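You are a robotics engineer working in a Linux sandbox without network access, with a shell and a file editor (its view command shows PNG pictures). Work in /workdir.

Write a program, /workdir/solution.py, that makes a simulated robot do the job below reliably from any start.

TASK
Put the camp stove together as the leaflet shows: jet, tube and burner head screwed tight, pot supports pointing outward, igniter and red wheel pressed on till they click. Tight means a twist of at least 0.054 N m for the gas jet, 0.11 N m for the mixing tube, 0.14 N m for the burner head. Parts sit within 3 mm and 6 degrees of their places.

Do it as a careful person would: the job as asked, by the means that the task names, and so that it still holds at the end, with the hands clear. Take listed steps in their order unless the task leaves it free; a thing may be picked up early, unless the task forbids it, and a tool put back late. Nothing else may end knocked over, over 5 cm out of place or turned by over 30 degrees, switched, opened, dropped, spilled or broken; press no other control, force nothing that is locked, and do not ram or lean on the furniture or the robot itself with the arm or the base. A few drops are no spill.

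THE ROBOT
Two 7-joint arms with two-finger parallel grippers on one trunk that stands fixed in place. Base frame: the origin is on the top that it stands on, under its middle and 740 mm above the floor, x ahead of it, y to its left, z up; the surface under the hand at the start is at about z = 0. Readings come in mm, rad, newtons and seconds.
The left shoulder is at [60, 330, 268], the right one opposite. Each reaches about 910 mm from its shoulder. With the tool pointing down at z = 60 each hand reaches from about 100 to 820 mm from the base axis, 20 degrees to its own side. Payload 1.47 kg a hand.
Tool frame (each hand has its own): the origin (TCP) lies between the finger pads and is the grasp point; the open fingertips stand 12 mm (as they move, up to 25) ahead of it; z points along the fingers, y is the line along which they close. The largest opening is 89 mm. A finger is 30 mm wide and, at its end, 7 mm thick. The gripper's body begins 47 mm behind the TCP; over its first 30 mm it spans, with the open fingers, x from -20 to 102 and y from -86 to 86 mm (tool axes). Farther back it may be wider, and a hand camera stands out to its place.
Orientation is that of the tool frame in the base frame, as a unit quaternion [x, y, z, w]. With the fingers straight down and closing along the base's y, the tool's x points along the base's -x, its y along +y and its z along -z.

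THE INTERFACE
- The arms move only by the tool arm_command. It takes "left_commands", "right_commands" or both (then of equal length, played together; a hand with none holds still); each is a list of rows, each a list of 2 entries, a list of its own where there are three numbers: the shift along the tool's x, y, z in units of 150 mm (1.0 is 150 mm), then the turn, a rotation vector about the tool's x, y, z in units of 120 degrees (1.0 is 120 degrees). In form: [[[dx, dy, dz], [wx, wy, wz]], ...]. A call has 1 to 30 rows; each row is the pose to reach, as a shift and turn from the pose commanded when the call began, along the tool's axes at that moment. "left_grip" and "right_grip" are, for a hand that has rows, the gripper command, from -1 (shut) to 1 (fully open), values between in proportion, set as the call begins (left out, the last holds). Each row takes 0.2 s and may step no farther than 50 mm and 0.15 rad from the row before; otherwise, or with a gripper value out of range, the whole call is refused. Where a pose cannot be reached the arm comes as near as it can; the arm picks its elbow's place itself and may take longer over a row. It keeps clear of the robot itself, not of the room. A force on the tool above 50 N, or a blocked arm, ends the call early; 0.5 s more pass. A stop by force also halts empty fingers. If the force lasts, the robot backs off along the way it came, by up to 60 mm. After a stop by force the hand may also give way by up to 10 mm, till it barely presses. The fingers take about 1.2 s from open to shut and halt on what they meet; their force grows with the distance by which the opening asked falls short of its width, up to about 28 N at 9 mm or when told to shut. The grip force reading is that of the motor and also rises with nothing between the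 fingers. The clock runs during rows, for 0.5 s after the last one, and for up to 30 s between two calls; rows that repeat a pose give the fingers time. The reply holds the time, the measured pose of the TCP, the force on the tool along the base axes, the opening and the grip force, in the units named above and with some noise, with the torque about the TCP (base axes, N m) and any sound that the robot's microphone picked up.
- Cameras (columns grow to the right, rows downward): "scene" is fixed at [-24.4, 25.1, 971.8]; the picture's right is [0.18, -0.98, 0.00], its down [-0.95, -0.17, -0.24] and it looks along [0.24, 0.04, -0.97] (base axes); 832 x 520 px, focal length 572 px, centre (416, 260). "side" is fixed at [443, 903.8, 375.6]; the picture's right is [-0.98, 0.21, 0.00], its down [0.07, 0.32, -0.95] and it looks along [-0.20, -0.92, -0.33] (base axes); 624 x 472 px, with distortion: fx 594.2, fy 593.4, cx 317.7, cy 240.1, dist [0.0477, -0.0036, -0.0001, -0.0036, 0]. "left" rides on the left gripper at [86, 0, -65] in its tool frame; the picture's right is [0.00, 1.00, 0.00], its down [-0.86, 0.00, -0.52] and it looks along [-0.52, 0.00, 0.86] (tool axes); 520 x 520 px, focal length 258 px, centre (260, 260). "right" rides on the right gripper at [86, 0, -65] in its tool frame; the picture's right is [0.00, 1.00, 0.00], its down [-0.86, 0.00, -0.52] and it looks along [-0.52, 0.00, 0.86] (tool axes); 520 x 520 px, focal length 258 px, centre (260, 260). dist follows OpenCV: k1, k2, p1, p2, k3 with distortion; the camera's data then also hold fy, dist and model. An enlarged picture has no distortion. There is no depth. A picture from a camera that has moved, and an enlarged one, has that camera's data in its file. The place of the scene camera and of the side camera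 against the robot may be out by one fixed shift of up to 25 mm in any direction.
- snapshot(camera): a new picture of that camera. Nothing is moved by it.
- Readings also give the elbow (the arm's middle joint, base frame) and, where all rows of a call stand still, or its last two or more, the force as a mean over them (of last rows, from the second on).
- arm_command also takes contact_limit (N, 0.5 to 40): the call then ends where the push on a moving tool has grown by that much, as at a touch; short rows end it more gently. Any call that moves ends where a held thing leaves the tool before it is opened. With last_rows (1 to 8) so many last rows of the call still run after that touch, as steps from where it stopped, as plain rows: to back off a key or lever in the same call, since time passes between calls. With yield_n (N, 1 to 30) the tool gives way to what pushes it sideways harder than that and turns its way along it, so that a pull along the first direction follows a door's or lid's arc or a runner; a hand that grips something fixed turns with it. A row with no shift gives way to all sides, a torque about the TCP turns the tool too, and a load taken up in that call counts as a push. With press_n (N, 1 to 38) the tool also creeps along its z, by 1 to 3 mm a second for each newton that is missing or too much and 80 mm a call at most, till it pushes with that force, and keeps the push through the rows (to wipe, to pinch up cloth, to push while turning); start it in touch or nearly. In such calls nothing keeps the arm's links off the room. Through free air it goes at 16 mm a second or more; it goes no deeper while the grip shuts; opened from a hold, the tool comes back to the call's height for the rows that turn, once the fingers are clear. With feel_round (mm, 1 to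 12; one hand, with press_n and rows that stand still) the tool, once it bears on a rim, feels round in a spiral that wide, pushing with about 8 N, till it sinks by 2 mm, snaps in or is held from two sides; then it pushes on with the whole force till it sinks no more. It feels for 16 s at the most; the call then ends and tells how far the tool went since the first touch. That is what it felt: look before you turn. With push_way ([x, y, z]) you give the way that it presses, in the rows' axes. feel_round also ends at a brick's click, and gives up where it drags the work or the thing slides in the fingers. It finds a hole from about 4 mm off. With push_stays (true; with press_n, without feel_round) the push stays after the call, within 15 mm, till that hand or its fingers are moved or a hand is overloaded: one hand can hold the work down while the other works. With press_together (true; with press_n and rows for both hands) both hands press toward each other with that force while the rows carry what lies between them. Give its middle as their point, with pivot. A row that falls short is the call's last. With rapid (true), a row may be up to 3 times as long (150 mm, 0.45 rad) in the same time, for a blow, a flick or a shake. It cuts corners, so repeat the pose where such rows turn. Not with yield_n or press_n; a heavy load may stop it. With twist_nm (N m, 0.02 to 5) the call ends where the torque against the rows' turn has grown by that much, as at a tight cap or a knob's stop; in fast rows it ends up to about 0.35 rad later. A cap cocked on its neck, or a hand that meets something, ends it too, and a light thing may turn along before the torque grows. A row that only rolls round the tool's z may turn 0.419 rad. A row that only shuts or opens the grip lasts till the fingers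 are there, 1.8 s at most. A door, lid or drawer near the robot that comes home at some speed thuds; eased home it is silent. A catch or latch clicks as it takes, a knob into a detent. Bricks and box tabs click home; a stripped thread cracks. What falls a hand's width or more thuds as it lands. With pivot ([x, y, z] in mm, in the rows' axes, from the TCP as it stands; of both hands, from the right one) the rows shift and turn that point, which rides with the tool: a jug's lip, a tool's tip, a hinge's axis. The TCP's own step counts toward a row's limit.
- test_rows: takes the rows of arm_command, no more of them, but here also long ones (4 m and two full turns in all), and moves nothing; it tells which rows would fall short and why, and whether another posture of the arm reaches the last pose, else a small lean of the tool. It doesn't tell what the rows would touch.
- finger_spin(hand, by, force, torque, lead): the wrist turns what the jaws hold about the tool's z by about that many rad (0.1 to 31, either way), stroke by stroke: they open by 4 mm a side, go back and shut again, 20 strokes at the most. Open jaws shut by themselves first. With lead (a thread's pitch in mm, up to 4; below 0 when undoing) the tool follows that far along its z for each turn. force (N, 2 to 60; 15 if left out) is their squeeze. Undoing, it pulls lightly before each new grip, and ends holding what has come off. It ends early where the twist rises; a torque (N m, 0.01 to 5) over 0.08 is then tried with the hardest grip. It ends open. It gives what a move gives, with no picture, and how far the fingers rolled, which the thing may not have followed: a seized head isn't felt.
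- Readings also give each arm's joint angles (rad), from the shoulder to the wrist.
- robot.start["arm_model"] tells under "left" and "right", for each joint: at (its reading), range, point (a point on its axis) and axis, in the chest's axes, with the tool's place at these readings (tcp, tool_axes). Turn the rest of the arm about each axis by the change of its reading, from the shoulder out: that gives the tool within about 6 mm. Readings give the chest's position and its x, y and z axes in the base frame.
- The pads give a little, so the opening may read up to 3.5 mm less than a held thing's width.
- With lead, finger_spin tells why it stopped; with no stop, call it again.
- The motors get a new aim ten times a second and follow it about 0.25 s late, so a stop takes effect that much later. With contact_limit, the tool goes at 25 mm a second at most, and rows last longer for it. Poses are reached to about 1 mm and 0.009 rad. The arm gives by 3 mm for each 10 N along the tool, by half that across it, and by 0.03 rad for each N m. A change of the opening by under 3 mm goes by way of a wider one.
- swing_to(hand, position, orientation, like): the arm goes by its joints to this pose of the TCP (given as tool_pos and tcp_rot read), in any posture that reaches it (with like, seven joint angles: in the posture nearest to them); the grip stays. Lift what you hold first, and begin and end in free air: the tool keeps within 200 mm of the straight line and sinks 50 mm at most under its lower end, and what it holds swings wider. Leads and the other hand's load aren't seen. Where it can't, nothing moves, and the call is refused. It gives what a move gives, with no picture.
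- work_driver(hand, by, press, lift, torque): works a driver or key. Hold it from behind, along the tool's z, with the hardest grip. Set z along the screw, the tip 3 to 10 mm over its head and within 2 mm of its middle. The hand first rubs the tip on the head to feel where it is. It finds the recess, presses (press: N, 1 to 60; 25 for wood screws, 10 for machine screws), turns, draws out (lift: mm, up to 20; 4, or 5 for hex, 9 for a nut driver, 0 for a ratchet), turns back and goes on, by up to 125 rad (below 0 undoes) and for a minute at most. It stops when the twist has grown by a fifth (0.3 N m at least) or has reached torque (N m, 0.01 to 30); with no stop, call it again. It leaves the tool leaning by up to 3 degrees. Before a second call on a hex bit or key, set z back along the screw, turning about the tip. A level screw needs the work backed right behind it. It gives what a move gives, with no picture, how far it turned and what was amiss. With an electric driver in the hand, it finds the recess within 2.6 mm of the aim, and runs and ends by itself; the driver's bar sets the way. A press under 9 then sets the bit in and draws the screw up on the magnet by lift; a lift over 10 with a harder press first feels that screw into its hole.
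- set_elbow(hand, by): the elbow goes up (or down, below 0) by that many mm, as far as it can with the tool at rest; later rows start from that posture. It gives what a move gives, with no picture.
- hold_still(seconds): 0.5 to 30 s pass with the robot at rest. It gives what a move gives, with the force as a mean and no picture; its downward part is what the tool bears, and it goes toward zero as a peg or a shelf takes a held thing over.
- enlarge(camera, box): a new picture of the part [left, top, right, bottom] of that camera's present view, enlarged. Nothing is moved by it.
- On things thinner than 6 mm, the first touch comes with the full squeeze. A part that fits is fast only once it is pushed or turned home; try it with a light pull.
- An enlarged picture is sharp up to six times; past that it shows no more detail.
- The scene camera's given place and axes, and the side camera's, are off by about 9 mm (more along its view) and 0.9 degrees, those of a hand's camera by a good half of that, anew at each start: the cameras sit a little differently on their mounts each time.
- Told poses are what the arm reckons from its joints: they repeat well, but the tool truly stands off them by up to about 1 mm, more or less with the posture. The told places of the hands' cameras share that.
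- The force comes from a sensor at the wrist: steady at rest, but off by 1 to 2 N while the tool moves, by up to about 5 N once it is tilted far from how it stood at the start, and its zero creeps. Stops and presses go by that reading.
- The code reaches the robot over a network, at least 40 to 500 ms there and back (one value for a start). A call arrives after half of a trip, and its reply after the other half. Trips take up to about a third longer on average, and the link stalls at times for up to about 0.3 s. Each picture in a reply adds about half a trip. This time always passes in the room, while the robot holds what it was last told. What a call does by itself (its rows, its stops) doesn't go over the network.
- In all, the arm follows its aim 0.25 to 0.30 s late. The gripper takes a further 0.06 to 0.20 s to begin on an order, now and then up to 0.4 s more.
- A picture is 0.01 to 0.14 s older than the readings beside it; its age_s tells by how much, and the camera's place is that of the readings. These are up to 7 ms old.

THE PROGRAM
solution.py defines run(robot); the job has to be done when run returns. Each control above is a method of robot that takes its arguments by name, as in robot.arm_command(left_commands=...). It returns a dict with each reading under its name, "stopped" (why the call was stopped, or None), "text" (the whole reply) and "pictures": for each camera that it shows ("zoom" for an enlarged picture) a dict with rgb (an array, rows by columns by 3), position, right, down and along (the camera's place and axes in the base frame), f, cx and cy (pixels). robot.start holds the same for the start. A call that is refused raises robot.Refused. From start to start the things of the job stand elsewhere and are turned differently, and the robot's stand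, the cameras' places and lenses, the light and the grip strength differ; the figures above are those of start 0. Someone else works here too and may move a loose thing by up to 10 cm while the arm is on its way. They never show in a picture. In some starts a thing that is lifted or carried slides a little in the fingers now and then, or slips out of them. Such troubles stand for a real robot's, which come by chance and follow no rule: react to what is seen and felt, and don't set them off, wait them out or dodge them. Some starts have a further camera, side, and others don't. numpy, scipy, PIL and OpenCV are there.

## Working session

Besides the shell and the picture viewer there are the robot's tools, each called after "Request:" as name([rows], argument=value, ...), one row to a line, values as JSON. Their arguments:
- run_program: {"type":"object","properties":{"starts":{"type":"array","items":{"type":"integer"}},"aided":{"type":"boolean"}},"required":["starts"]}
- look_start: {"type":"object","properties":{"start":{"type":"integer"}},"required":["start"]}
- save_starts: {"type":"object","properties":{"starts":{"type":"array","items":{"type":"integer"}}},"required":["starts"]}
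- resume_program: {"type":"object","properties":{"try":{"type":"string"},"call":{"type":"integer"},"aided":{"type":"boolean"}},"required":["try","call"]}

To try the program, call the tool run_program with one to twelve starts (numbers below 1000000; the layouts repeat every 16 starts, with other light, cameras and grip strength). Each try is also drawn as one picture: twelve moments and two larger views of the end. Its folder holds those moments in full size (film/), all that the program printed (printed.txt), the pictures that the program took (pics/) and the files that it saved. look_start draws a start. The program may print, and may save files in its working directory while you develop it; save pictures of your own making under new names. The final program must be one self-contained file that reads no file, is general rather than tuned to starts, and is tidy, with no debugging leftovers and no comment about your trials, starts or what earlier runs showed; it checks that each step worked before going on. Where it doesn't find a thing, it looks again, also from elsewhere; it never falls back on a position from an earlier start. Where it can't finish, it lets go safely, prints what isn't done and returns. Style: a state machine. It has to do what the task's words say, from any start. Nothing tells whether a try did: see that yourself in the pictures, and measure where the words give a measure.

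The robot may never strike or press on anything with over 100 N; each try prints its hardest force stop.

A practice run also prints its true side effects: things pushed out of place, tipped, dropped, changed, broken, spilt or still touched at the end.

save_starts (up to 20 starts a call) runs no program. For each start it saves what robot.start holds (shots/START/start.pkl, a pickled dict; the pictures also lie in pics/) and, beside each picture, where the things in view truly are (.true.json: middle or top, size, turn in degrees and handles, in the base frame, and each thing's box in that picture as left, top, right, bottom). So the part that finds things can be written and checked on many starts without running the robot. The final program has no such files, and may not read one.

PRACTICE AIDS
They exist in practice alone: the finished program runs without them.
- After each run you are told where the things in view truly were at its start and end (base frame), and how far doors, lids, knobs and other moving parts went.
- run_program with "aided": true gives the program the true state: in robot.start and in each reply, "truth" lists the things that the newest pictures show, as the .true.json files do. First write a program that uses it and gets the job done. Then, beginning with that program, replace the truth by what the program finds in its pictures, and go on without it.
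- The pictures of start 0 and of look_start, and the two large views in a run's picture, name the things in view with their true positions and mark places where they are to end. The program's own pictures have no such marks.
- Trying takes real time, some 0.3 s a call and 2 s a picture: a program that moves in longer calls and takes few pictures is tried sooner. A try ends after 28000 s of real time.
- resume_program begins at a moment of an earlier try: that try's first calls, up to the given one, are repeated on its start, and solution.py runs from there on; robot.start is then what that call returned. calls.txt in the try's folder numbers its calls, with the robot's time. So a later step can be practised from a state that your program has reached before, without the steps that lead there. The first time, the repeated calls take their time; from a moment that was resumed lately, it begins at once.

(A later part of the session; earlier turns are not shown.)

Request:
run_program(starts=[112,113,114,115,100,101,102,103,104,105,109,110], aided=true)

```text
start 112: the program ran to its end; ended at 1076 s after 662 calls; force stops 0; side effects: none; picture: runs/019_start112/film.png
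truly, at the start (base frame, mm): stove base middle [238.0, 104.0, 17.0], turned 110.0 degrees; air collar middle [398.0, 201.0, 9.0], turned 167.0 degrees; wind guard middle [486.0, 376.0, 7.0], turned 162.0 degrees; pot support middle [191.0, -145.0, 56.0], turned -85.0 degrees; pot support middle [238.0, -141.0, 56.0], turned -85.0 degrees; pot support middle [286.0, -137.0, 56.0], turned -85.0 degrees; pot support middle [334.0, -133.0, 56.0], turned -85.0 degrees; gas jet middle [187.0, 388.0, 8.0], turned 4.0 degrees; mixing tube middle [250.0, 377.0, 29.0], turned 30.0 degrees; burner head middle [429.0, 125.0, 16.0], turned 153.0 degrees; igniter middle [118.0, -155.0, 31.0], turned -125.0 degrees; valve wheel middle [253.0, 267.0, 9.0], turned -25.0 degrees; leaflet middle [603.0, 104.0, 133.0], turned -85.0 degrees; slotted rest middle [262.0, -138.0, 14.0], turned -85.0 degrees; peg block middle [340.0, -38.0, 11.0], turned -90.0 degrees
truly, at the end (base frame, mm): stove base middle [238.0, 102.0, 17.0], turned 106.0 degrees; air collar middle [224.0, 96.0, 23.0], turned 138.0 degrees; wind guard middle [223.0, 98.0, 66.0], turned -170.0 degrees; pot support middle [194.0, 40.0, 58.0], turned -119.0 degrees; pot support middle [255.0, 156.0, 58.0], turned 61.0 degrees; pot support middle [164.0, 129.0, 58.0], turned 151.0 degrees; pot support middle [282.0, 65.0, 58.0], turned -29.0 degrees; gas jet middle [223.0, 97.0, 34.0], turned 76.0 degrees; mixing tube middle [223.0, 97.0, 43.0], turned -133.0 degrees; burner head middle [223.0, 97.0, 77.0], turned -74.0 degrees; igniter middle [179.0, 84.0, 46.0], turned -80.0 degrees; valve wheel middle [253.0, 267.0, 9.0], turned -25.0 degrees
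[83] gas jet: 0.21 N m after 3.01 turns
[89] gas jet: 0.4 mm high, 0.3 mm aside, leaning by 0.1 degrees
[149] mixing tube: 0.19 N m after 3.00 turns
[155] mixing tube: 0.0 mm high, 0.2 mm aside, leaning by 0.1 degrees
[186] air collar: 0.2 mm high, 0.3 mm aside, leaning by 0.6 degrees
[203] carry: the wind guard has left the fingers
[235] wind guard: -0.1 mm high, 0.4 mm aside, leaning by 0.1 degrees
[289] burner head: 0.24 N m after 3.06 turns
[295] burner head: -0.4 mm high, 0.1 mm aside, leaning by 0.1 degrees
[320] lower: the igniter met something on the way down
[328] lower: the igniter met something on the way down
[336] lower: the igniter met something on the way down
[364] igniter: -0.9 mm high, 0.0 mm aside, leaning by 0.1 degrees
[402] pot support: -0.4 mm high, 1.1 mm aside, leaning by 0.3 degrees
[448] the pot support doesn't show in its place
[469] lower: the pot support met something on the way down
[500] the pot support doesn't show in its place
[521] lower: the pot support met something on the way down
[554] the pot support doesn't show in its place
[662] Not done: pot support, pot support, pot support, valve wheel
clock 1076.0 calls 662

start 113: the program ran to its end; ended at 75 s after 50 calls; force stops 21, the hardest at 80 N; side effects: none; picture: runs/019_start113/film.png
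truly, at the start (base frame, mm): stove base middle [214.0, 46.0, 17.0], turned 58.0 degrees; air collar middle [164.0, 346.0, 9.0], turned 165.0 degrees; wind guard middle [388.0, 345.0, 7.0], turned -116.0 degrees; pot support middle [225.0, -242.0, 56.0], turned -90.0 degrees; pot support middle [273.0, -242.0, 56.0], turned -90.0 degrees; pot support middle [321.0, -242.0, 56.0], turned -90.0 degrees; pot support middle [369.0, -243.0, 56.0], turned -90.0 degrees; gas jet middle [357.0, -153.0, 8.0], turned -10.0 degrees; mixing tube middle [404.0, 236.0, 29.0], turned 153.0 degrees; burner head middle [387.0, 137.0, 16.0], turned -47.0 degrees; igniter middle [388.0, 33.0, 31.0], turned 169.0 degrees; valve wheel middle [91.0, -179.0, 9.0], turned -173.0 degrees; leaflet middle [572.0, -41.0, 133.0], turned -79.0 degrees; slotted rest middle [297.0, -241.0, 14.0], turned -90.0 degrees; peg block middle [290.0, -138.0, 11.0], turned -90.0 degrees
truly, at the end (base frame, mm): stove base middle [214.0, 46.0, 17.0], turned 58.0 degrees; air collar middle [164.0, 346.0, 9.0], turned 165.0 degrees; wind guard middle [388.0, 345.0, 7.0], turned -116.0 degrees; pot support middle [225.0, -242.0, 56.0], turned -90.0 degrees; pot support middle [273.0, -242.0, 56.0], turned -90.0 degrees; pot support middle [321.0, -242.0, 56.0], turned -90.0 degrees; pot support middle [369.0, -243.0, 56.0], turned -90.0 degrees; gas jet middle [357.0, -153.0, 8.0], turned -10.0 degrees; mixing tube middle [404.0, 236.0, 29.0], turned 153.0 degrees; burner head middle [387.0, 137.0, 16.0], turned -47.0 degrees; igniter middle [388.0, 33.0, 31.0], turned 169.0 degrees; valve wheel middle [91.0, -179.0, 9.0], turned -173.0 degrees
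the stop); the commanded pose is now the measured one
[19] calibrate: stopped in row 1 (left hand): the force on the tool passed its limit at 68 N (the readings are from after the stop); the commanded pose is now the measured one
[21] calibrate: stopped in row 1 (left hand): the force on the tool passed its limit at 54 N (the readings are from after the stop); the commanded pose is now the measured one
[23] calibrate: stopped in row 1 (left hand): the force on the tool passed its limit at 54 N (the readings are from after the stop); the commanded pose is now the measured one
[25] calibrate: stopped in row 1 (left hand): the force on the tool passed its limit at 58 N (the readings are from after the stop); the commanded pose is now the measured one
[27] calibrate: stopped in row 1 (left hand): the force on the tool passed its limit at 80 N (the readings are from after the stop); the commanded pose is now the measured one
[30] calibrate: stopped in row 1 (left hand): the force on the tool passed its limit at 60 N (the readings are from after the stop); the commanded pose is now the measured one
[32] calibrate: stopped in row 1 (left hand): the force on the tool passed its limit at 64 N (the readings are from after the stop); the commanded pose is now the measured one
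[34] calibrate: stopped in row 1 (left hand): the force on the tool passed its limit at 64 N (the readings are from after the stop); the commanded pose is now the measured one
[36] calibrate: stopped in row 1 (left hand): the force on the tool passed its limit at 59 N (the readings are from after the stop); the commanded pose is now the measured one
[39] calibrate: stopped in row 1 (left hand): the force on the tool passed its limit at 62 N (the readings are from after the stop); the commanded pose is now the measured one
[41] calibrate: stopped in row 1 (left hand): the force on the tool passed its limit at 78 N (the readings are from after the stop); the commanded pose is now the measured one
[44] calibrate: stopped (left hand): the force on the tool passed its limit at 63 N (the readings are from after the stop); the commanded pose is now the measured one
[46] calibrate: stopped in row 2 (left hand): the force on the tool passed its limit at 53 N (the readings are from after the stop); the commanded pose is now the measured one
[50] Not done: gas jet, mixing tube, air collar, wind guard, burner head, igniter, pot support, pot support, pot support, pot support, valve wheel
clock 74.7 calls 50

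start 114: the program ran to its end; ended at 773 s after 539 calls; force stops 0; side effects: none; picture: runs/019_start114/film.png
truly, at the start (base frame, mm): stove base middle [153.0, 100.0, 17.0], turned -7.0 degrees; air collar middle [410.0, 40.0, 9.0], turned 121.0 degrees; wind guard middle [394.0, 287.0, 7.0], turned 37.0 degrees; pot support middle [167.0, -166.0, 56.0], turned -92.0 degrees; pot support middle [215.0, -168.0, 56.0], turned -92.0 degrees; pot support middle [263.0, -170.0, 56.0], turned -92.0 degrees; pot support middle [311.0, -172.0, 56.0], turned -92.0 degrees; gas jet middle [76.0, -76.0, 8.0], turned 19.0 degrees; mixing tube middle [355.0, 184.0, 29.0], turned -28.0 degrees; burner head middle [148.0, 251.0, 16.0], turned -178.0 degrees; igniter middle [299.0, -263.0, 31.0], turned 27.0 degrees; valve wheel middle [327.0, 74.0, 9.0], turned 139.0 degrees; peg block middle [290.0, -88.0, 11.0], turned -90.0 degrees; leaflet middle [570.0, 56.0, 133.0], turned -93.0 degrees; slotted rest middle [239.0, -168.0, 14.0], turned -92.0 degrees
truly, at the end (base frame, mm): stove base middle [153.0, 99.0, 17.0], turned -9.0 degrees; air collar middle [155.0, 114.0, 23.0], turned -157.0 degrees; wind guard middle [155.0, 115.0, 66.0], turned 51.0 degrees; pot support middle [167.0, -166.0, 56.0], turned -92.0 degrees; pot support middle [215.0, -168.0, 56.0], turned -92.0 degrees; pot support middle [263.0, -170.0, 56.0], turned -92.0 degrees; pot support middle [311.0, -172.0, 56.0], turned -92.0 degrees; gas jet middle [155.0, 114.0, 34.0], turned 10.0 degrees; mixing tube middle [155.0, 114.0, 43.0], turned 159.0 degrees; burner head middle [155.0, 114.0, 77.0], turned -84.0 degrees; igniter middle [395.0, -95.0, 31.0],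 turned 175.0 degrees; valve wheel middle [327.0, 74.0, 9.0], turned 139.0 degrees
[92] gas jet: 0.10 N m after 2.99 turns
[98] gas jet: 0.6 mm high, 0.4 mm aside, leaning by 0.0 degrees
[152] mixing tube: 0.20 N m after 3.00 turns
[159] mixing tube: -0.0 mm high, 0.0 mm aside, leaning by 0.0 degrees
[190] air collar: 0.3 mm high, 0.3 mm aside, leaning by 0.7 degrees
[219] wind guard: 0.0 mm high, 0.3 mm aside, leaning by 0.1 degrees
[296] burner head: 0.28 N m after 3.05 turns
[302] burner head: -0.3 mm high, 0.0 mm aside, leaning by 0.1 degrees
[539] Not done: igniter, pot support, pot support, pot support, pot support, valve wheel
clock 773.2 calls 539

start 115: the program ran to its end; ended at 641 s after 487 calls; force stops 0; side effects: none; picture: runs/019_start115/film.png
truly, at the start (base frame, mm): stove base middle [272.0, 40.0, 17.0], turned -88.0 degrees; air collar middle [331.0, 369.0, 9.0], turned 167.0 degrees; wind guard middle [21.0, 175.0, 7.0], turned 58.0 degrees; pot support middle [71.0, -146.0, 56.0], turned -105.0 degrees; pot support middle [117.0, -159.0, 56.0], turned -105.0 degrees; pot support middle [163.0, -171.0, 56.0], turned -105.0 degrees; pot support middle [210.0, -183.0, 56.0], turned -105.0 degrees; gas jet middle [214.0, 269.0, 8.0], turned 154.0 degrees; mixing tube middle [252.0, 350.0, 29.0], turned -128.0 degrees; burner head middle [235.0, 207.0, 16.0], turned 94.0 degrees; igniter middle [141.0, 129.0, 31.0], turned 3.0 degrees; valve wheel middle [177.0, -277.0, 9.0], turned -66.0 degrees; leaflet middle [549.0, 96.0, 133.0], turned -87.0 degrees; peg block middle [290.0, -88.0, 11.0], turned -90.0 degrees; slotted rest middle [141.0, -164.0, 14.0], turned -105.0 degrees
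truly, at the end (base frame, mm): stove base middle [273.0, 41.0, 17.0], turned -90.0 degrees; air collar middle [289.0, 41.0, 23.0], turned -148.0 degrees; wind guard middle [288.0, 41.0, 66.0], turned -47.0 degrees; pot support middle [242.0, -7.0, 58.0], turned -135.0 degrees; pot support middle [334.0, -5.0, 58.0], turned -45.0 degrees; pot support middle [243.0, 86.0, 58.0], turned 135.0 degrees; pot support middle [334.0, 87.0, 58.0], turned 45.0 degrees; gas jet middle [288.0, 41.0, 34.0], turned -105.0 degrees; mixing tube middle [288.0, 41.0, 43.0], turned 82.0 degrees; burner head middle [288.0, 41.0, 77.0], turned -142.0 degrees; igniter middle [334.0, 41.0, 46.0], turned 63.0 degrees; valve wheel middle [196.0, 40.0, 31.0], turned 98.0 degrees
[80] gas jet: 0.18 N m after 3.01 turns
[86] gas jet: 0.9 mm high, 0.6 mm aside, leaning by 0.0 degrees
[139] mixing tube: 0.20 N m after 3.01 turns
[146] mixing tube: 0.0 mm high, 0.1 mm aside, leaning by 0.0 degrees
[176] air collar: 0.3 mm high, 0.1 mm aside, leaning by 0.5 degrees
[207] wind guard: 0.1 mm high, 0.2 mm aside, leaning by 0.1 degrees
[258] burner head: 0.31 N m after 3.04 turns
[264] burner head: -0.2 mm high, 0.1 mm aside, leaning by 0.1 degrees
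[307] igniter: 0.5 mm high, 0.2 mm aside, leaning by 0.1 degrees
[341] pot support: -0.0 mm high, 0.8 mm aside, leaning by 2.4 degrees
[373] pot support: 0.0 mm high, 0.9 mm aside, leaning by 0.3 degrees
[405] pot support: -0.3 mm high, 0.2 mm aside, leaning by 0.2 degrees
[438] pot support: -0.3 mm high, 1.0 mm aside, leaning by 0.5 degrees
[483] valve wheel: 1.6 mm high, 0.3 mm aside, leaning by 0.2 degrees
[487] The stove is put together.
clock 640.6 calls 487

start 100: the program ran to its end; ended at 692 s after 510 calls; force stops 0; side effects: none; picture: runs/019_start100/film.png
truly, at the start (base frame, mm): stove base middle [211.0, 88.0, 17.0], turned 95.0 degrees; air collar middle [388.0, 248.0, 9.0], turned -134.0 degrees; wind guard middle [278.0, 350.0, 7.0], turned -17.0 degrees; pot support middle [103.0, -121.0, 56.0], turned -94.0 degrees; pot support middle [150.0, -124.0, 56.0], turned -94.0 degrees; pot support middle [198.0, -127.0, 56.0], turned -94.0 degrees; pot support middle [246.0, -131.0, 56.0], turned -94.0 degrees; gas jet middle [46.0, 203.0, 8.0], turned 154.0 degrees; mixing tube middle [121.0, 202.0, 29.0], turned -172.0 degrees; burner head middle [401.0, 130.0, 16.0], turned 153.0 degrees; igniter middle [357.0, 75.0, 31.0], turned 79.0 degrees; valve wheel middle [427.0, -162.0, 9.0], turned -71.0 degrees; leaflet middle [591.0, 137.0, 133.0], turned -90.0 degrees; peg block middle [290.0, -38.0, 11.0], turned -90.0 degrees; slotted rest middle [174.0, -125.0, 14.0], turned -94.0 degrees
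truly, at the end (base frame, mm): stove base middle [210.0, 89.0, 17.0], turned 95.0 degrees; air collar middle [194.0, 87.0, 23.0], turned -174.0 degrees; wind guard middle [195.0, 87.0, 66.0], turned 13.0 degrees; pot support middle [151.0, 36.0, 58.0], turned -130.0 degrees; pot support middle [243.0, 46.0, 58.0], turned -40.0 degrees; pot support middle [236.0, 137.0, 58.0], turned 51.0 degrees; pot support middle [145.0, 128.0, 58.0], turned 141.0 degrees; mixing tube middle [194.0, 87.0, 43.0], turned -17.0 degrees; burner head middle [194.0, 87.0, 77.0], turned -54.0 degrees; igniter middle [148.0, 83.0, 46.0], turned -50.0 degrees; valve wheel middle [286.0, 95.0, 31.0], turned -80.0 degrees
[79] gas jet: 0.10 N m after 2.99 turns
[85] gas jet: 0.8 mm high, 0.5 mm aside, leaning by 0.1 degrees
[140] mixing tube: 0.19 N m after 3.01 turns
[146] mixing tube: -0.1 mm high, 0.2 mm aside, leaning by 0.1 degrees
[176] air collar: 0.4 mm high, 0.7 mm aside, leaning by 0.3 degrees
[208] wind guard: -0.1 mm high, 0.4 mm aside, leaning by 0.1 degrees
[259] burner head: 0.26 N m after 3.04 turns
[265] burner head: -0.3 mm high, 0.2 mm aside, leaning by 0.2 degrees
[329] igniter: -0.0 mm high, 0.5 mm aside, leaning by 0.3 degrees
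[372] pot support: 0.1 mm high, 1.6 mm aside, leaning by 0.7 degrees
[404] pot support: -0.1 mm high, 0.7 mm aside, leaning by 0.2 degrees
[439] pot support: 0.2 mm high, 0.4 mm aside, leaning by 0.2 degrees
[471] pot support: -0.5 mm high, 1.3 mm aside, leaning by 0.9 degrees
[506] valve wheel: 1.6 mm high, 0.3 mm aside, leaning by 0.3 degrees
[510] The stove is put together.
clock 691.7 calls 510

start 101: the program ran to its end; ended at 802 s after 543 calls; force stops 0; side effects: none; picture: runs/019_start101/film.png
truly, at the start (base frame, mm): stove base middle [275.0, 138.0, 17.0], turned -91.0 degrees; air collar middle [415.0, 386.0, 9.0], turned -81.0 degrees; wind guard middle [240.0, 397.0, 7.0], turned 121.0 degrees; pot support middle [216.0, -139.0, 56.0], turned -83.0 degrees; pot support middle [264.0, -133.0, 56.0], turned -83.0 degrees; pot support middle [312.0, -127.0, 56.0], turned -83.0 degrees; pot support middle [359.0, -121.0, 56.0], turned -83.0 degrees; gas jet middle [325.0, -38.0, 8.0], turned 74.0 degrees; mixing tube middle [469.0, 447.0, 29.0], turned 151.0 degrees; burner head middle [425.0, 89.0, 16.0], turned 153.0 degrees; igniter middle [235.0, 281.0, 31.0], turned 47.0 degrees; valve wheel middle [421.0, 28.0, 9.0], turned 13.0 degrees; slotted rest middle [288.0, -129.0, 14.0], turned -83.0 degrees; peg block middle [340.0, 12.0, 11.0], turned -90.0 degrees; leaflet middle [631.0, 255.0, 133.0], turned -84.0 degrees
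truly, at the end (base frame, mm): stove base middle [273.0, 138.0, 17.0], turned -91.0 degrees; air collar middle [288.0, 138.0, 23.0], turned -47.0 degrees; wind guard middle [288.0, 138.0, 66.0], turned 68.0 degrees; pot support middle [216.0, -139.0, 56.0], turned -83.0 degrees; pot support middle [264.0, -133.0, 56.0], turned -83.0 degrees; pot support middle [312.0, -127.0, 56.0], turned -83.0 degrees; pot support middle [359.0, -121.0, 56.0], turned -83.0 degrees; gas jet middle [288.0, 138.0, 34.0], turned 77.0 degrees; mixing tube middle [288.0, 138.0, 43.0], turned -131.0 degrees; burner head middle [288.0, 138.0, 77.0], turned -63.0 degrees; igniter middle [439.0, 138.0, 31.0], turned 14.0 degrees; valve wheel middle [421.0, 28.0, 9.0], turned 13.0 degrees
[128] gas jet: 0.10 N m after 2.99 turns
[134] gas jet: 0.5 mm high, 0.3 mm aside, leaning by 0.1 degrees
[239] mixing tube: 0.19 N m after 2.98 turns
[245] mixing tube: -0.1 mm high, 0.1 mm aside, leaning by 0.0 degrees
[276] air collar: 0.3 mm high, 0.2 mm aside, leaning by 0.5 degrees
[308] wind guard: -0.2 mm high, 0.3 mm aside, leaning by 0.0 degrees
[358] burner head: 0.30 N m after 3.06 turns
[365] burner head: -0.3 mm high, 0.2 mm aside, leaning by 0.1 degrees
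[390] lower: the igniter met something on the way down
[398] lower: the igniter met something on the way down
[406] lower: the igniter met something on the way down
[414] lower: the igniter met something on the way down
[422] lower: the igniter met something on the way down
[430] lower: the igniter met something on the way down
[438] lower: the igniter met something on the way down
[446] lower: the igniter met something on the way down
[454] lower: the igniter met something on the way down
[462] lower: the igniter met something on the way down
[470] lower: the igniter met something on the way down
[478] lower: the igniter met something on the way down
[486] lower: the igniter met something on the way down
[494] lower: the igniter met something on the way down
[502] lower: the igniter met something on the way down
[510] lower: the igniter met something on the way down
[518] lower: the igniter met something on the way down
[526] lower: the igniter met something on the way down
[534] lower: the igniter met something on the way down
[543] Not done: igniter, pot support, pot support, pot support, pot support, valve wheel
clock 802.3 calls 543

start 102: the program ran to its end; ended at 270 s after 187 calls; force stops 0; side effects: none; picture: runs/019_start102/film.png
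truly, at the start (base frame, mm): stove base middle [363.0, -268.0, 17.0], turned -52.0 degrees; air collar middle [367.0, -45.0, 9.0], turned -114.0 degrees; wind guard middle [99.0, -183.0, 7.0], turned -101.0 degrees; pot support middle [433.0, -550.0, 56.0], turned -46.0 degrees; pot support middle [467.0, -517.0, 56.0], turned -46.0 degrees; pot support middle [502.0, -483.0, 56.0], turned -46.0 degrees; pot support middle [536.0, -450.0, 56.0], turned -46.0 degrees; gas jet middle [231.0, -312.0, 8.0], turned -99.0 degrees; mixing tube middle [494.0, -194.0, 29.0], turned -94.0 degrees; burner head middle [251.0, -141.0, 16.0], turned 111.0 degrees; igniter middle [396.0, -434.0, 31.0], turned 138.0 degrees; valve wheel middle [597.0, -244.0, 9.0], turned -7.0 degrees; slotted rest middle [484.0, -499.0, 14.0], turned -46.0 degrees; leaflet middle [630.0, -34.0, 133.0], turned -47.0 degrees; peg block middle [515.0, -317.0, 11.0], turned -45.0 degrees
truly, at the end (base frame, mm): stove base middle [364.0, -268.0, 17.0], turned -52.0 degrees; air collar middle [367.0, -45.0, 9.0], turned -114.0 degrees; wind guard middle [99.0, -183.0, 7.0], turned -101.0 degrees; pot support middle [433.0, -550.0, 56.0], turned -46.0 degrees; pot support middle [467.0, -517.0, 56.0], turned -46.0 degrees; pot support middle [502.0, -483.0, 56.0], turned -46.0 degrees; pot support middle [536.0, -450.0, 56.0], turned -46.0 degrees; gas jet middle [376.0, -258.0, 34.0], turned 53.0 degrees; mixing tube middle [487.0, -102.0, 15.0], turned 9.0 degrees; burner head middle [251.0, -141.0, 16.0], turned 111.0 degrees; igniter middle [396.0, -434.0, 31.0], turned 138.0 degrees; valve wheel middle [597.0, -244.0, 9.0], turned -7.0 degrees
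[82] gas jet: 0.25 N m after 3.01 turns
[88] gas jet: 0.6 mm high, 0.5 mm aside, leaning by 0.0 degrees
[100] the mixing tube isn't where it was
[106] the mixing tube isn't where it was
[112] the mixing tube isn't where it was
[118] the mixing tube isn't where it was
[124] the mixing tube isn't where it was
[130] the mixing tube isn't where it was
[136] the mixing tube isn't where it was
[142] the mixing tube isn't where it was
[148] the mixing tube isn't where it was
[154] the mixing tube isn't where it was
[160] the mixing tube isn't where it was
[166] the mixing tube isn't where it was
[172] the mixing tube isn't where it was
[178] the mixing tube isn't where it was
[184] the mixing tube isn't where it was
[187] Not done: mixing tube, air collar, wind guard, burner head, igniter, pot support, pot support, pot support, pot support, valve wheel
clock 270.4 calls 187

start 103: the program ran to its end; ended at 251 s after 194 calls; force stops 0; side effects: none; picture: runs/019_start103/film.png
truly, at the start (base frame, mm): stove base middle [275.0, 114.0, 17.0], turned 83.0 degrees; air collar middle [475.0, 196.0, 9.0], turned 77.0 degrees; wind guard middle [260.0, 413.0, 7.0], turned -158.0 degrees; pot support middle [210.0, -128.0, 56.0], turned -93.0 degrees; pot support middle [258.0, -131.0, 56.0], turned -93.0 degrees; pot support middle [306.0, -134.0, 56.0], turned -93.0 degrees; pot support middle [354.0, -136.0, 56.0], turned -93.0 degrees; gas jet middle [220.0, 229.0, 8.0], turned 0.0 degrees; mixing tube middle [263.0, 264.0, 29.0], turned -4.0 degrees; burner head middle [73.0, 71.0, 16.0], turned -99.0 degrees; igniter middle [358.0, -249.0, 31.0], turned 141.0 degrees; valve wheel middle [174.0, -13.0, 9.0], turned -23.0 degrees;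 leaflet middle [635.0, 172.0, 133.0], turned -96.0 degrees; slotted rest middle [282.0, -131.0, 14.0], turned -93.0 degrees; peg block middle [340.0, -38.0, 11.0], turned -90.0 degrees
truly, at the end (base frame, mm): stove base middle [274.0, 114.0, 17.0], turned 83.0 degrees; air collar middle [475.0, 196.0, 9.0], turned 77.0 degrees; wind guard middle [260.0, 413.0, 7.0], turned -158.0 degrees; pot support middle [210.0, -128.0, 56.0], turned -93.0 degrees; pot support middle [258.0, -131.0, 56.0], turned -93.0 degrees; pot support middle [306.0, -134.0, 56.0], turned -93.0 degrees; pot support middle [354.0, -136.0, 56.0], turned -93.0 degrees; gas jet middle [259.0, 116.0, 34.0], turned -112.0 degrees; mixing tube middle [349.0, 338.0, 15.0], turned 148.0 degrees; burner head middle [73.0, 71.0, 16.0], turned -99.0 degrees; igniter middle [358.0, -249.0, 31.0], turned 141.0 degrees; valve wheel middle [174.0, -13.0, 9.0], turned -23.0 degrees
[85] gas jet: 0.21 N m after 3.02 turns
[91] gas jet: 0.9 mm high, 0.5 mm aside, leaning by 0.1 degrees
[107] carry: the mixing tube has left the fingers
[118] the mixing tube isn't where it was
[124] the mixing tube isn't where it was
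[130] the mixing tube isn't where it was
[136] the mixing tube isn't where it was
[142] the mixing tube isn't where it was
[148] the mixing tube isn't where it was
[154] the mixing tube isn't where it was
[160] the mixing tube isn't where it was
[166] the mixing tube isn't where it was
[172] the mixing tube isn't where it was
[178] the mixing tube isn't where it was
[184] the mixing tube isn't where it was
[190] the mixing tube isn't where it was
[194] Not done: mixing tube, air collar, wind guard, burner head, igniter, pot support, pot support, pot support, pot support, valve wheel
clock 251.2 calls 194

start 104: the program ran to its end; ended at 850 s after 599 calls; force stops 0; side effects: none; picture: runs/019_start104/film.png
truly, at the start (base frame, mm): stove base middle [308.0, 76.0, 17.0], turned -107.0 degrees; air collar middle [417.0, 269.0, 9.0], turned -57.0 degrees; wind guard middle [286.0, 406.0, 7.0], turned -92.0 degrees; pot support middle [143.0, -201.0, 56.0], turned -80.0 degrees; pot support middle [191.0, -192.0, 56.0], turned -80.0 degrees; pot support middle [238.0, -184.0, 56.0], turned -80.0 degrees; pot support middle [285.0, -176.0, 56.0], turned -80.0 degrees; gas jet middle [249.0, -53.0, 8.0], turned -162.0 degrees; mixing tube middle [125.0, 235.0, 29.0], turned 33.0 degrees; burner head middle [323.0, 220.0, 16.0], turned -146.0 degrees; igniter middle [443.0, -86.0, 31.0], turned -2.0 degrees; valve wheel middle [406.0, -182.0, 9.0], turned 57.0 degrees; peg block middle [340.0, -88.0, 11.0], turned -90.0 degrees; slotted rest middle [214.0, -187.0, 14.0], turned -80.0 degrees; leaflet middle [599.0, 131.0, 133.0], turned -88.0 degrees
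truly, at the end (base frame, mm): stove base middle [308.0, 77.0, 17.0], turned -107.0 degrees; air collar middle [323.0, 72.0, 23.0], turned -44.0 degrees; wind guard middle [322.0, 73.0, 66.0], turned -130.0 degrees; pot support middle [266.0, 40.0, 58.0], turned -152.0 degrees; pot support middle [293.0, 133.0, 58.0], turned 118.0 degrees; pot support middle [381.0, 103.0, 58.0], turned 28.0 degrees; pot support middle [352.0, 16.0, 58.0], turned -62.0 degrees; gas jet middle [322.0, 72.0, 34.0], turned -6.0 degrees; mixing tube middle [322.0, 72.0, 43.0], turned -165.0 degrees; burner head middle [322.0, 72.0, 77.0], turned -19.0 degrees; igniter middle [366.0, 59.0, 46.0], turned 26.0 degrees; valve wheel middle [234.0, 100.0, 31.0], turned -125.0 degrees
[83] gas jet: 0.17 N m after 3.06 turns
[90] gas jet: 0.5 mm high, 0.2 mm aside, leaning by 0.2 degrees
[161] mixing tube: 0.19 N m after 2.99 turns
[168] mixing tube: -0.0 mm high, 0.0 mm aside, leaning by 0.1 degrees
[200] air collar: 0.3 mm high, 0.6 mm aside, leaning by 0.7 degrees
[232] wind guard: -0.0 mm high, 0.4 mm aside, leaning by 0.0 degrees
[280] burner head: 0.28 N m after 3.05 turns
[287] burner head: -0.3 mm high, 0.2 mm aside, leaning by 0.1 degrees
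[324] igniter: 0.1 mm high, 0.1 mm aside, leaning by 0.1 degrees
[360] pot support: 0.2 mm high, 0.0 mm aside, leaning by 1.8 degrees
[392] pot support: -0.2 mm high, 0.8 mm aside, leaning by 1.9 degrees
[426] pot support: 0.0 mm high, 0.1 mm aside, leaning by 1.9 degrees
[459] pot support: -0.3 mm high, 0.9 mm aside, leaning by 0.3 degrees
[496] valve wheel: 2.1 mm high, 0.6 mm aside, leaning by 0.5 degrees
[501] valve wheel: 2.4 mm high, 0.4 mm aside, leaning by 0.2 degrees
[506] valve wheel: 2.6 mm high, 0.5 mm aside, leaning by 0.2 degrees
[511] valve wheel: 1.9 mm high, 0.2 mm aside, leaning by 0.3 degrees
[513] press: the fingers met something beside the valve wheel
[519] valve wheel: 2.6 mm high, 0.3 mm aside, leaning by 0.2 degrees
[524] valve wheel: 2.1 mm high, 0.2 mm aside, leaning by 0.3 degrees
[529] valve wheel: 2.3 mm high, 0.4 mm aside, leaning by 0.2 degrees
[534] valve wheel: 2.1 mm high, 0.1 mm aside, leaning by 0.1 degrees
[543] valve wheel: 1.9 mm high, 0.2 mm aside, leaning by 0.5 degrees
[548] valve wheel: 2.1 mm high, 0.2 mm aside, leaning by 0.2 degrees
[553] valve wheel: 2.6 mm high, 0.4 mm aside, leaning by 0.3 degrees
[560] valve wheel: 2.5 mm high, 0.5 mm aside, leaning by 0.3 degrees
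[569] valve wheel: 1.9 mm high, 0.2 mm aside, leaning by 0.5 degrees
[574] valve wheel: 2.6 mm high, 0.4 mm aside, leaning by 0.3 degrees
[579] valve wheel: 2.2 mm high, 0.3 mm aside, leaning by 0.1 degrees
[584] valve wheel: 2.0 mm high, 0.3 mm aside, leaning by 0.3 degrees
[595] valve wheel: 1.5 mm high, 0.0 mm aside, leaning by 0.3 degrees
[599] The stove is put together.
clock 849.7 calls 599

start 105: the program ran to its end; ended at 683 s after 459 calls; force stops 0; side effects: none; picture: runs/019_start105/film.png
truly, at the start (base frame, mm): stove base middle [248.0, 156.0, 17.0], turned 91.0 degrees; air collar middle [322.0, 285.0, 9.0], turned 90.0 degrees; wind guard middle [229.0, 403.0, 7.0], turned 153.0 degrees; pot support middle [191.0, -124.0, 56.0], turned -87.0 degrees; pot support middle [239.0, -122.0, 56.0], turned -87.0 degrees; pot support middle [287.0, -119.0, 56.0], turned -87.0 degrees; pot support middle [335.0, -117.0, 56.0], turned -87.0 degrees; gas jet middle [264.0, 305.0, 8.0], turned 30.0 degrees; mixing tube middle [316.0, 419.0, 29.0], turned -170.0 degrees; burner head middle [235.0, 10.0, 16.0], turned 20.0 degrees; igniter middle [179.0, 50.0, 31.0], turned -32.0 degrees; valve wheel middle [420.0, 131.0, 9.0], turned -32.0 degrees; leaflet middle [622.0, 78.0, 133.0], turned -101.0 degrees; slotted rest middle [263.0, -119.0, 14.0], turned -87.0 degrees; peg block middle [340.0, 12.0, 11.0], turned -90.0 degrees
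truly, at the end (base frame, mm): stove base middle [247.0, 156.0, 17.0], turned 89.0 degrees; air collar middle [232.0, 156.0, 23.0], turned 118.0 degrees; wind guard middle [232.0, 157.0, 66.0], turned 100.0 degrees; pot support middle [191.0, -124.0, 56.0], turned -87.0 degrees; pot support middle [239.0, -122.0, 56.0], turned -87.0 degrees; pot support middle [287.0, -119.0, 56.0], turned -87.0 degrees; pot support middle [335.0, -117.0, 56.0], turned -87.0 degrees; gas jet middle [232.0, 156.0, 34.0], turned 62.0 degrees; mixing tube middle [232.0, 156.0, 43.0], turned -61.0 degrees; burner head middle [232.0, 156.0, 77.0], turned 121.0 degrees; igniter middle [172.0, 6.0, 31.0], turned -14.0 degrees; valve wheel middle [420.0, 131.0, 9.0], turned -32.0 degrees
[82] gas jet: 0.10 N m after 2.99 turns
[88] gas jet: 0.9 mm high, 0.7 mm aside, leaning by 0.0 degrees
[150] mixing tube: 0.20 N m after 3.00 turns
[157] mixing tube: 0.0 mm high, 0.1 mm aside, leaning by 0.0 degrees
[189] air collar: 0.2 mm high, 0.5 mm aside, leaning by 0.3 degrees
[222] wind guard: -0.0 mm high, 0.6 mm aside, leaning by 0.0 degrees
[275] burner head: 0.27 N m after 3.05 turns
[281] burner head: -0.3 mm high, 0.3 mm aside, leaning by 0.2 degrees
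[307] lower: the igniter met something on the way down
[315] lower: the igniter met something on the way down
[323] lower: the igniter met something on the way down
[331] lower: the igniter met something on the way down
[339] lower: the igniter met something on the way down
[347] lower: the igniter met something on the way down
[355] lower: the igniter met something on the way down
[363] lower: the igniter met something on the way down
[371] lower: the igniter met something on the way down
[379] lower: the igniter met something on the way down
[387] lower: the igniter met something on the way down
[395] lower: the igniter met something on the way down
[403] lower: the igniter met something on the way down
[411] lower: the igniter met something on the way down
[419] lower: the igniter met something on the way down
[427] lower: the igniter met something on the way down
[435] lower: the igniter met something on the way down
[443] lower: the igniter met something on the way down
[451] lower: the igniter met something on the way down
[459] Not done: igniter, pot support, pot support, pot support, pot support, valve wheel
clock 683.0 calls 459

start 109: the program ran to its end; ended at 337 s after 202 calls; force stops 0; side effects: none; picture: runs/019_start109/film.png
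truly, at the start (base frame, mm): stove base middle [427.0, -194.0, 17.0], turned -43.0 degrees; air collar middle [79.0, -211.0, 9.0], turned 11.0 degrees; wind guard middle [183.0, -331.0, 7.0], turned 63.0 degrees; pot support middle [485.0, -567.0, 56.0], turned -8.0 degrees; pot support middle [492.0, -520.0, 56.0], turned -8.0 degrees; pot support middle [499.0, -472.0, 56.0], turned -8.0 degrees; pot support middle [506.0, -425.0, 56.0], turned -8.0 degrees; gas jet middle [347.0, -337.0, 8.0], turned -46.0 degrees; mixing tube middle [323.0, 3.0, 29.0], turned 157.0 degrees; burner head middle [252.0, -106.0, 16.0], turned 176.0 degrees; igniter middle [586.0, -403.0, 31.0], turned 59.0 degrees; valve wheel middle [727.0, -383.0, 9.0], turned 59.0 degrees; slotted rest middle [495.0, -496.0, 14.0], turned -8.0 degrees; leaflet middle [609.0, -14.0, 133.0], turned -56.0 degrees; peg block middle [515.0, -317.0, 11.0], turned -45.0 degrees
truly, at the end (base frame, mm): stove base middle [427.0, -194.0, 17.0], turned -43.0 degrees; air collar middle [438.0, -183.0, 23.0], turned -106.0 degrees; wind guard middle [183.0, -331.0, 7.0], turned 63.0 degrees; pot support middle [485.0, -567.0, 56.0], turned -8.0 degrees; pot support middle [492.0, -520.0, 56.0], turned -8.0 degrees; pot support middle [499.0, -472.0, 56.0], turned -8.0 degrees; pot support middle [506.0, -425.0, 56.0], turned -8.0 degrees; gas jet middle [438.0, -183.0, 34.0], turned -133.0 degrees; mixing tube middle [438.0, -183.0, 43.0], turned -44.0 degrees; burner head middle [252.0, -106.0, 16.0], turned 176.0 degrees; igniter middle [586.0, -403.0, 31.0], turned 59.0 degrees; valve wheel middle [727.0, -383.0, 9.0], turned 59.0 degrees
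[94] gas jet: 0.20 N m after 3.00 turns
[101] gas jet: 1.0 mm high, 0.6 mm aside, leaning by 0.4 degrees
[155] mixing tube: 0.20 N m after 2.99 turns
[162] mixing tube: -0.1 mm high, 0.2 mm aside, leaning by 0.1 degrees
[195] air collar: 0.2 mm high, 0.1 mm aside, leaning by 0.3 degrees
[195] approach: no grip on the wind guard is within reach
[196] approach: no grip on the wind guard is within reach
[197] approach: no grip on the wind guard is within reach
[198] approach: no grip on the wind guard is within reach
[199] approach: no grip on the wind guard is within reach
[202] Not done: wind guard, burner head, igniter, pot support, pot support, pot support, pot support, valve wheel
clock 337.3 calls 202

start 110: the program ran to its end; ended at 61 s after 57 calls; force stops 0; side effects: none; picture: runs/019_start110/film.png
truly, at the start (base frame, mm): stove base middle [355.0, 265.0, 17.0], turned 178.0 degrees; air collar middle [437.0, 87.0, 9.0], turned -120.0 degrees; wind guard middle [49.0, 159.0, 7.0], turned 107.0 degrees; pot support middle [130.0, -177.0, 56.0], turned -99.0 degrees; pot support middle [177.0, -184.0, 56.0], turned -99.0 degrees; pot support middle [225.0, -191.0, 56.0], turned -99.0 degrees; pot support middle [272.0, -198.0, 56.0], turned -99.0 degrees; gas jet middle [357.0, -93.0, 8.0], turned 14.0 degrees; mixing tube middle [263.0, -87.0, 29.0], turned 115.0 degrees; burner head middle [342.0, 4.0, 16.0], turned -173.0 degrees; igniter middle [447.0, -180.0, 31.0], turned -51.0 degrees; valve wheel middle [175.0, -340.0, 9.0], turned -70.0 degrees; leaflet middle [625.0, -101.0, 133.0], turned -97.0 degrees; peg block middle [340.0, -188.0, 11.0], turned -90.0 degrees; slotted rest middle [201.0, -186.0, 14.0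], turned -99.0 degrees
truly, at the end (base frame, mm): stove base middle [355.0, 265.0, 17.0], turned 178.0 degrees; air collar middle [437.0, 87.0, 9.0], turned -120.0 degrees; wind guard middle [49.0, 159.0, 7.0], turned 107.0 degrees; pot support middle [130.0, -177.0, 56.0], turned -99.0 degrees; pot support middle [177.0, -184.0, 56.0], turned -99.0 degrees; pot support middle [225.0, -191.0, 56.0], turned -99.0 degrees; pot support middle [272.0, -198.0, 56.0], turned -99.0 degrees; gas jet middle [357.0, -93.0, 8.0], turned 14.0 degrees; mixing tube middle [263.0, -87.0, 29.0], turned 115.0 degrees; burner head middle [342.0, 4.0, 16.0], turned -173.0 degrees; igniter middle [447.0, -180.0, 31.0], turned -51.0 degrees; valve wheel middle [175.0, -340.0, 9.0], turned -70.0 degrees
[18] calibrate: swing_to was refused: it found no way there; nothing moved
[20] calibrate: swing_to was refused: it found no way there; nothing moved
[22] calibrate: swing_to was refused: it found no way there; nothing moved
[24] calibrate: swing_to was refused: it found no way there; nothing moved
[26] calibrate: swing_to was refused: it found no way there; nothing moved
[28] calibrate: swing_to was refused: it found no way there; nothing moved
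[30] calibrate: swing_to was refused: it found no way there; nothing moved
[32] calibrate: swing_to was refused: it found no way there; nothing moved
[34] calibrate: swing_to was refused: it found no way there; nothing moved
[36] calibrate: swing_to was refused: it found no way there; nothing moved
[38] calibrate: swing_to was refused: it found no way there; nothing moved
[40] calibrate: swing_to was refused: it found no way there; nothing moved
[42] calibrate: swing_to was refused: it found no way there; nothing moved
[44] calibrate: swing_to was refused: it found no way there; nothing moved
[46] calibrate: swing_to was refused: it found no way there; nothing moved
[48] calibrate: swing_to was refused: it found no way there; nothing moved
[50] calibrate: swing_to was refused: it found no way there; nothing moved
[52] calibrate: swing_to was refused: it found no way there; nothing moved
[54] calibrate: swing_to was refused: it found no way there; nothing moved
[57] Not done: gas jet, mixing tube, air collar, wind guard, burner head, igniter, pot support, pot support, pot support, pot support, valve wheel
clock 60.9 calls 57
```

```bash
cd /workdir; awk '{ if ($1 ~ /^[0-9]+$/) n=$1; if (n<=19) print }' runs/019_start113/log.txt | grep -v cpu | cut -c1-330 | head -50; ls runs/019_start113 runs/019_start113/film
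```

```text
== SURVEY  effort=1
  1 t=2 l swing  p=[299.2 315.9 480. ] yaw=-93 tilt=0.3 F=[0.2 0.1 0.1] Tz=0.000 w=88.8 j7=-90 j3=0  
  2 t=4 r swing  p=[ 299.5 -323.2  480.1] yaw=92 tilt=0.2 F=[0.5 0.4 0.5] Tz=-0.010 w=88.8 j7=-90 j3=0  
   [3] seen: stove base [823.6 183.9] ERR=[620.5 127.2   1.2]; burner head [650.6  16.1] ERR=[ 263.6 -120.9   -0.5]; valve wheel [569.8  90.2] ERR=[478.8 269.2  -0.2]; mixing tube [ 720.  -131.9] ERR=[ 316.1 -367.9   -0.5]; gas jet [844.6  35.6] ERR=[487.6 188.6  -0. ] | missing: ['leaflet', 'slotted rest', 'peg block', 'wind gu
== CALIBRATE  effort=2
  4 t=14 l swing  p=[667.1 224.8 277.4] yaw=70 tilt=0.8 F=[-5.6  1.5  2. ] Tz=-0.060 w=88.8 j7=80 j3=-1 stopped (left hand): the force on the tool passed its limit at 50 N (the readings are from 
PRINT calibrate: stopped (left hand): the force on the tool passed its limit at 50 N (the readings are from after the stop); the commanded pose is now the measured one
== RECOVER  effort=3
  5 t=15 l arm_c comma=1 p=[666.8 224.6 276.9] yaw=70 tilt=0.3 F=[-2.5  1.1  0.9] Tz=0.000 w=88.8 j7=80 j3=-1  
== NEXT  effort=4
== CALIBRATE  effort=5
  6 t=17 l arm_c comma=4 p=[668.  212.4 279.3] yaw=79 tilt=3.3 F=[-5.1  1.8  1.3] Tz=0.050 w=87.6 j7=89 j3=-3 stopped in row 3 (left hand): the force on the tool passed its limit at 60 N (the readings 
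PRINT calibrate: stopped in row 3 (left hand): the force on the tool passed its limit at 60 N (the readings are from after the stop); the commanded pose is now the measured one
== RECOVER  effort=6
  7 t=18 l arm_c comma=1 p=[667.5 212.3 277.8] yaw=78 tilt=1.9 F=[0.3 0.1 0.1] Tz=0.000 w=82.8 j7=89 j3=-2  
== NEXT  effort=7
== CALIBRATE  effort=8
  8 t=19 l arm_c comma=3 p=[671.5 202.3 283.2] yaw=85 tilt=4.7 F=[-0.6  0.5  1. ] Tz=-0.010 w=78.7 j7=96 j3=-3 stopped in row 3 (left hand): the force on the tool passed its limit at 58 N (the readings 
PRINT calibrate: stopped in row 3 (left hand): the force on the tool passed its limit at 58 N (the readings are from after the stop); the commanded pose is now the measured one
== RECOVER  effort=9
  9 t=20 l arm_c comma=1 p=[670.8 201.9 280.4] yaw=85 tilt=3.3 F=[-2.1 -0.1  0.1] Tz=-0.030 w=76.1 j7=96 j3=-3  
  10 t=22 l arm_c comma=1 p=[671.  203.1 283.2] yaw=85 tilt=4.7 F=[ 0.1 -0.1  0.6] Tz=0.010 w=76.3 j7=96 j3=-3  
== NEXT  effort=10
== CALIBRATE  effort=11
  11 t=23 l arm_c comma=2 p=[675.2 196.6 288.8] yaw=91 tilt=5.7 F=[-4.1  1.7  1.8] Tz=0.090 w=69.6 j7=103 j3=-5 stopped in row 2 (left hand): the force on the tool passed its limit at 75 N (the readings 
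PRINT calibrate: stopped in row 2 (left hand): the force on the tool passed its limit at 75 N (the readings are from after the stop); the commanded pose is now the measured one
== RECOVER  effort=12
  12 t=24 l arm_c comma=1 p=[673.5 196.1 287.5] yaw=91 tilt=4.5 F=[ 0.5  0.5 -0.2] Tz=-0.010 w=70.1 j7=103 j3=-4  
== NEXT  effort=13
== CALIBRATE  effort=14
  13 t=25 l arm_c comma=2 p=[676.6 193.5 292.5] yaw=93 tilt=5.0 F=[-3.5  0.6  1.1] Tz=0.020 w=62.9 j7=105 j3=-5 stopped in row 2 (left hand): the force on the tool passed its limit at 55 N (the readings 
PRINT calibrate: stopped in row 2 (left hand): the force on the tool passed its limit at 55 N (the readings are from after the stop); the commanded pose is now the measured one
== RECOVER  effort=15
  14 t=26 l arm_c comma=1 p=[676.1 193.2 293.3] yaw=93 tilt=4.5 F=[-3.2  0.5  1.3] Tz=0.030 w=62.9 j7=105 j3=-5  
== NEXT  effort=16
== CALIBRATE  effort=17
  15 t=28 l arm_c comma=2 p=[677.8 190.5 296.1] yaw=95 tilt=5.2 F=[-3.5  0.3  0.1] Tz=0.000 w=59.5 j7=106 j3=-5 stopped in row 2 (left hand): the force on the tool passed its limit at 57 N (the readings 
PRINT calibrate: stopped in row 2 (left hand): the force on the tool passed its limit at 57 N (the readings are from after the stop); the commanded pose is now the measured one
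== RECOVER  effort=18
  16 t=29 l arm_c comma=1 p=[678.5 191.  296.9] yaw=95 tilt=4.6 F=[-3.3  0.3  1.1] Tz=0.030 w=55.9 j7=106 j3=-5  
== NEXT  effort=19
== CALIBRATE  effort=20
  17 t=30 l arm_c comma=1 p=[681.6 189.9 302.2] yaw=96 tilt=5.5 F=[-0.4  0.1  0.7] Tz=0.000 w=49.2 j7=108 j3=-5 stopped in row 1 (left hand): the force on the tool passed its limit at 72 N (the readings 
PRINT calibrate: stopped in row 1 (left hand): the force on the tool passed its limit at 72 N (the readings are from after the stop); the commanded pose is now the measured one
== RECOVER  effort=21
  18 t=31 l arm_c comma=1 p=[680.6 189.6 301. ] yaw=96 tilt=4.6 F=[-3.6  0.4  2.3] Tz=0.040 w=49.2 j7=108 j3=-5  
== NEXT  effort=22
== CALIBRATE  effort=23
  19 t=33 l arm_c comma=1 p=[682.5 188.2 303.1] yaw=97 tilt=5.2 F=[-5.9  1.7  0. ] Tz=0.130 w=46.1 j7=103 j3=-26 stopped in row 1 (left hand): the force on the tool passed its limit at 68 N (the readings 
PRINT calibrate: stopped in row 1 (left hand): the force on the tool passed its limit at 68 N (the readings are from after the stop); the commanded pose is now the measured one
runs/019_start113:
calls.txt
film
film.png
log.txt
ov_003_table.jpg
pics
printed.txt
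solution.py

runs/019_start113/film:
00_0s.png
01_5s.png
02_14s.png
03_26s.png
04_33s.png
05_39s.png
06_45s.png
07_50s.png
08_57s.png
09_68s.png
10_74s.png
11_75s.png
```

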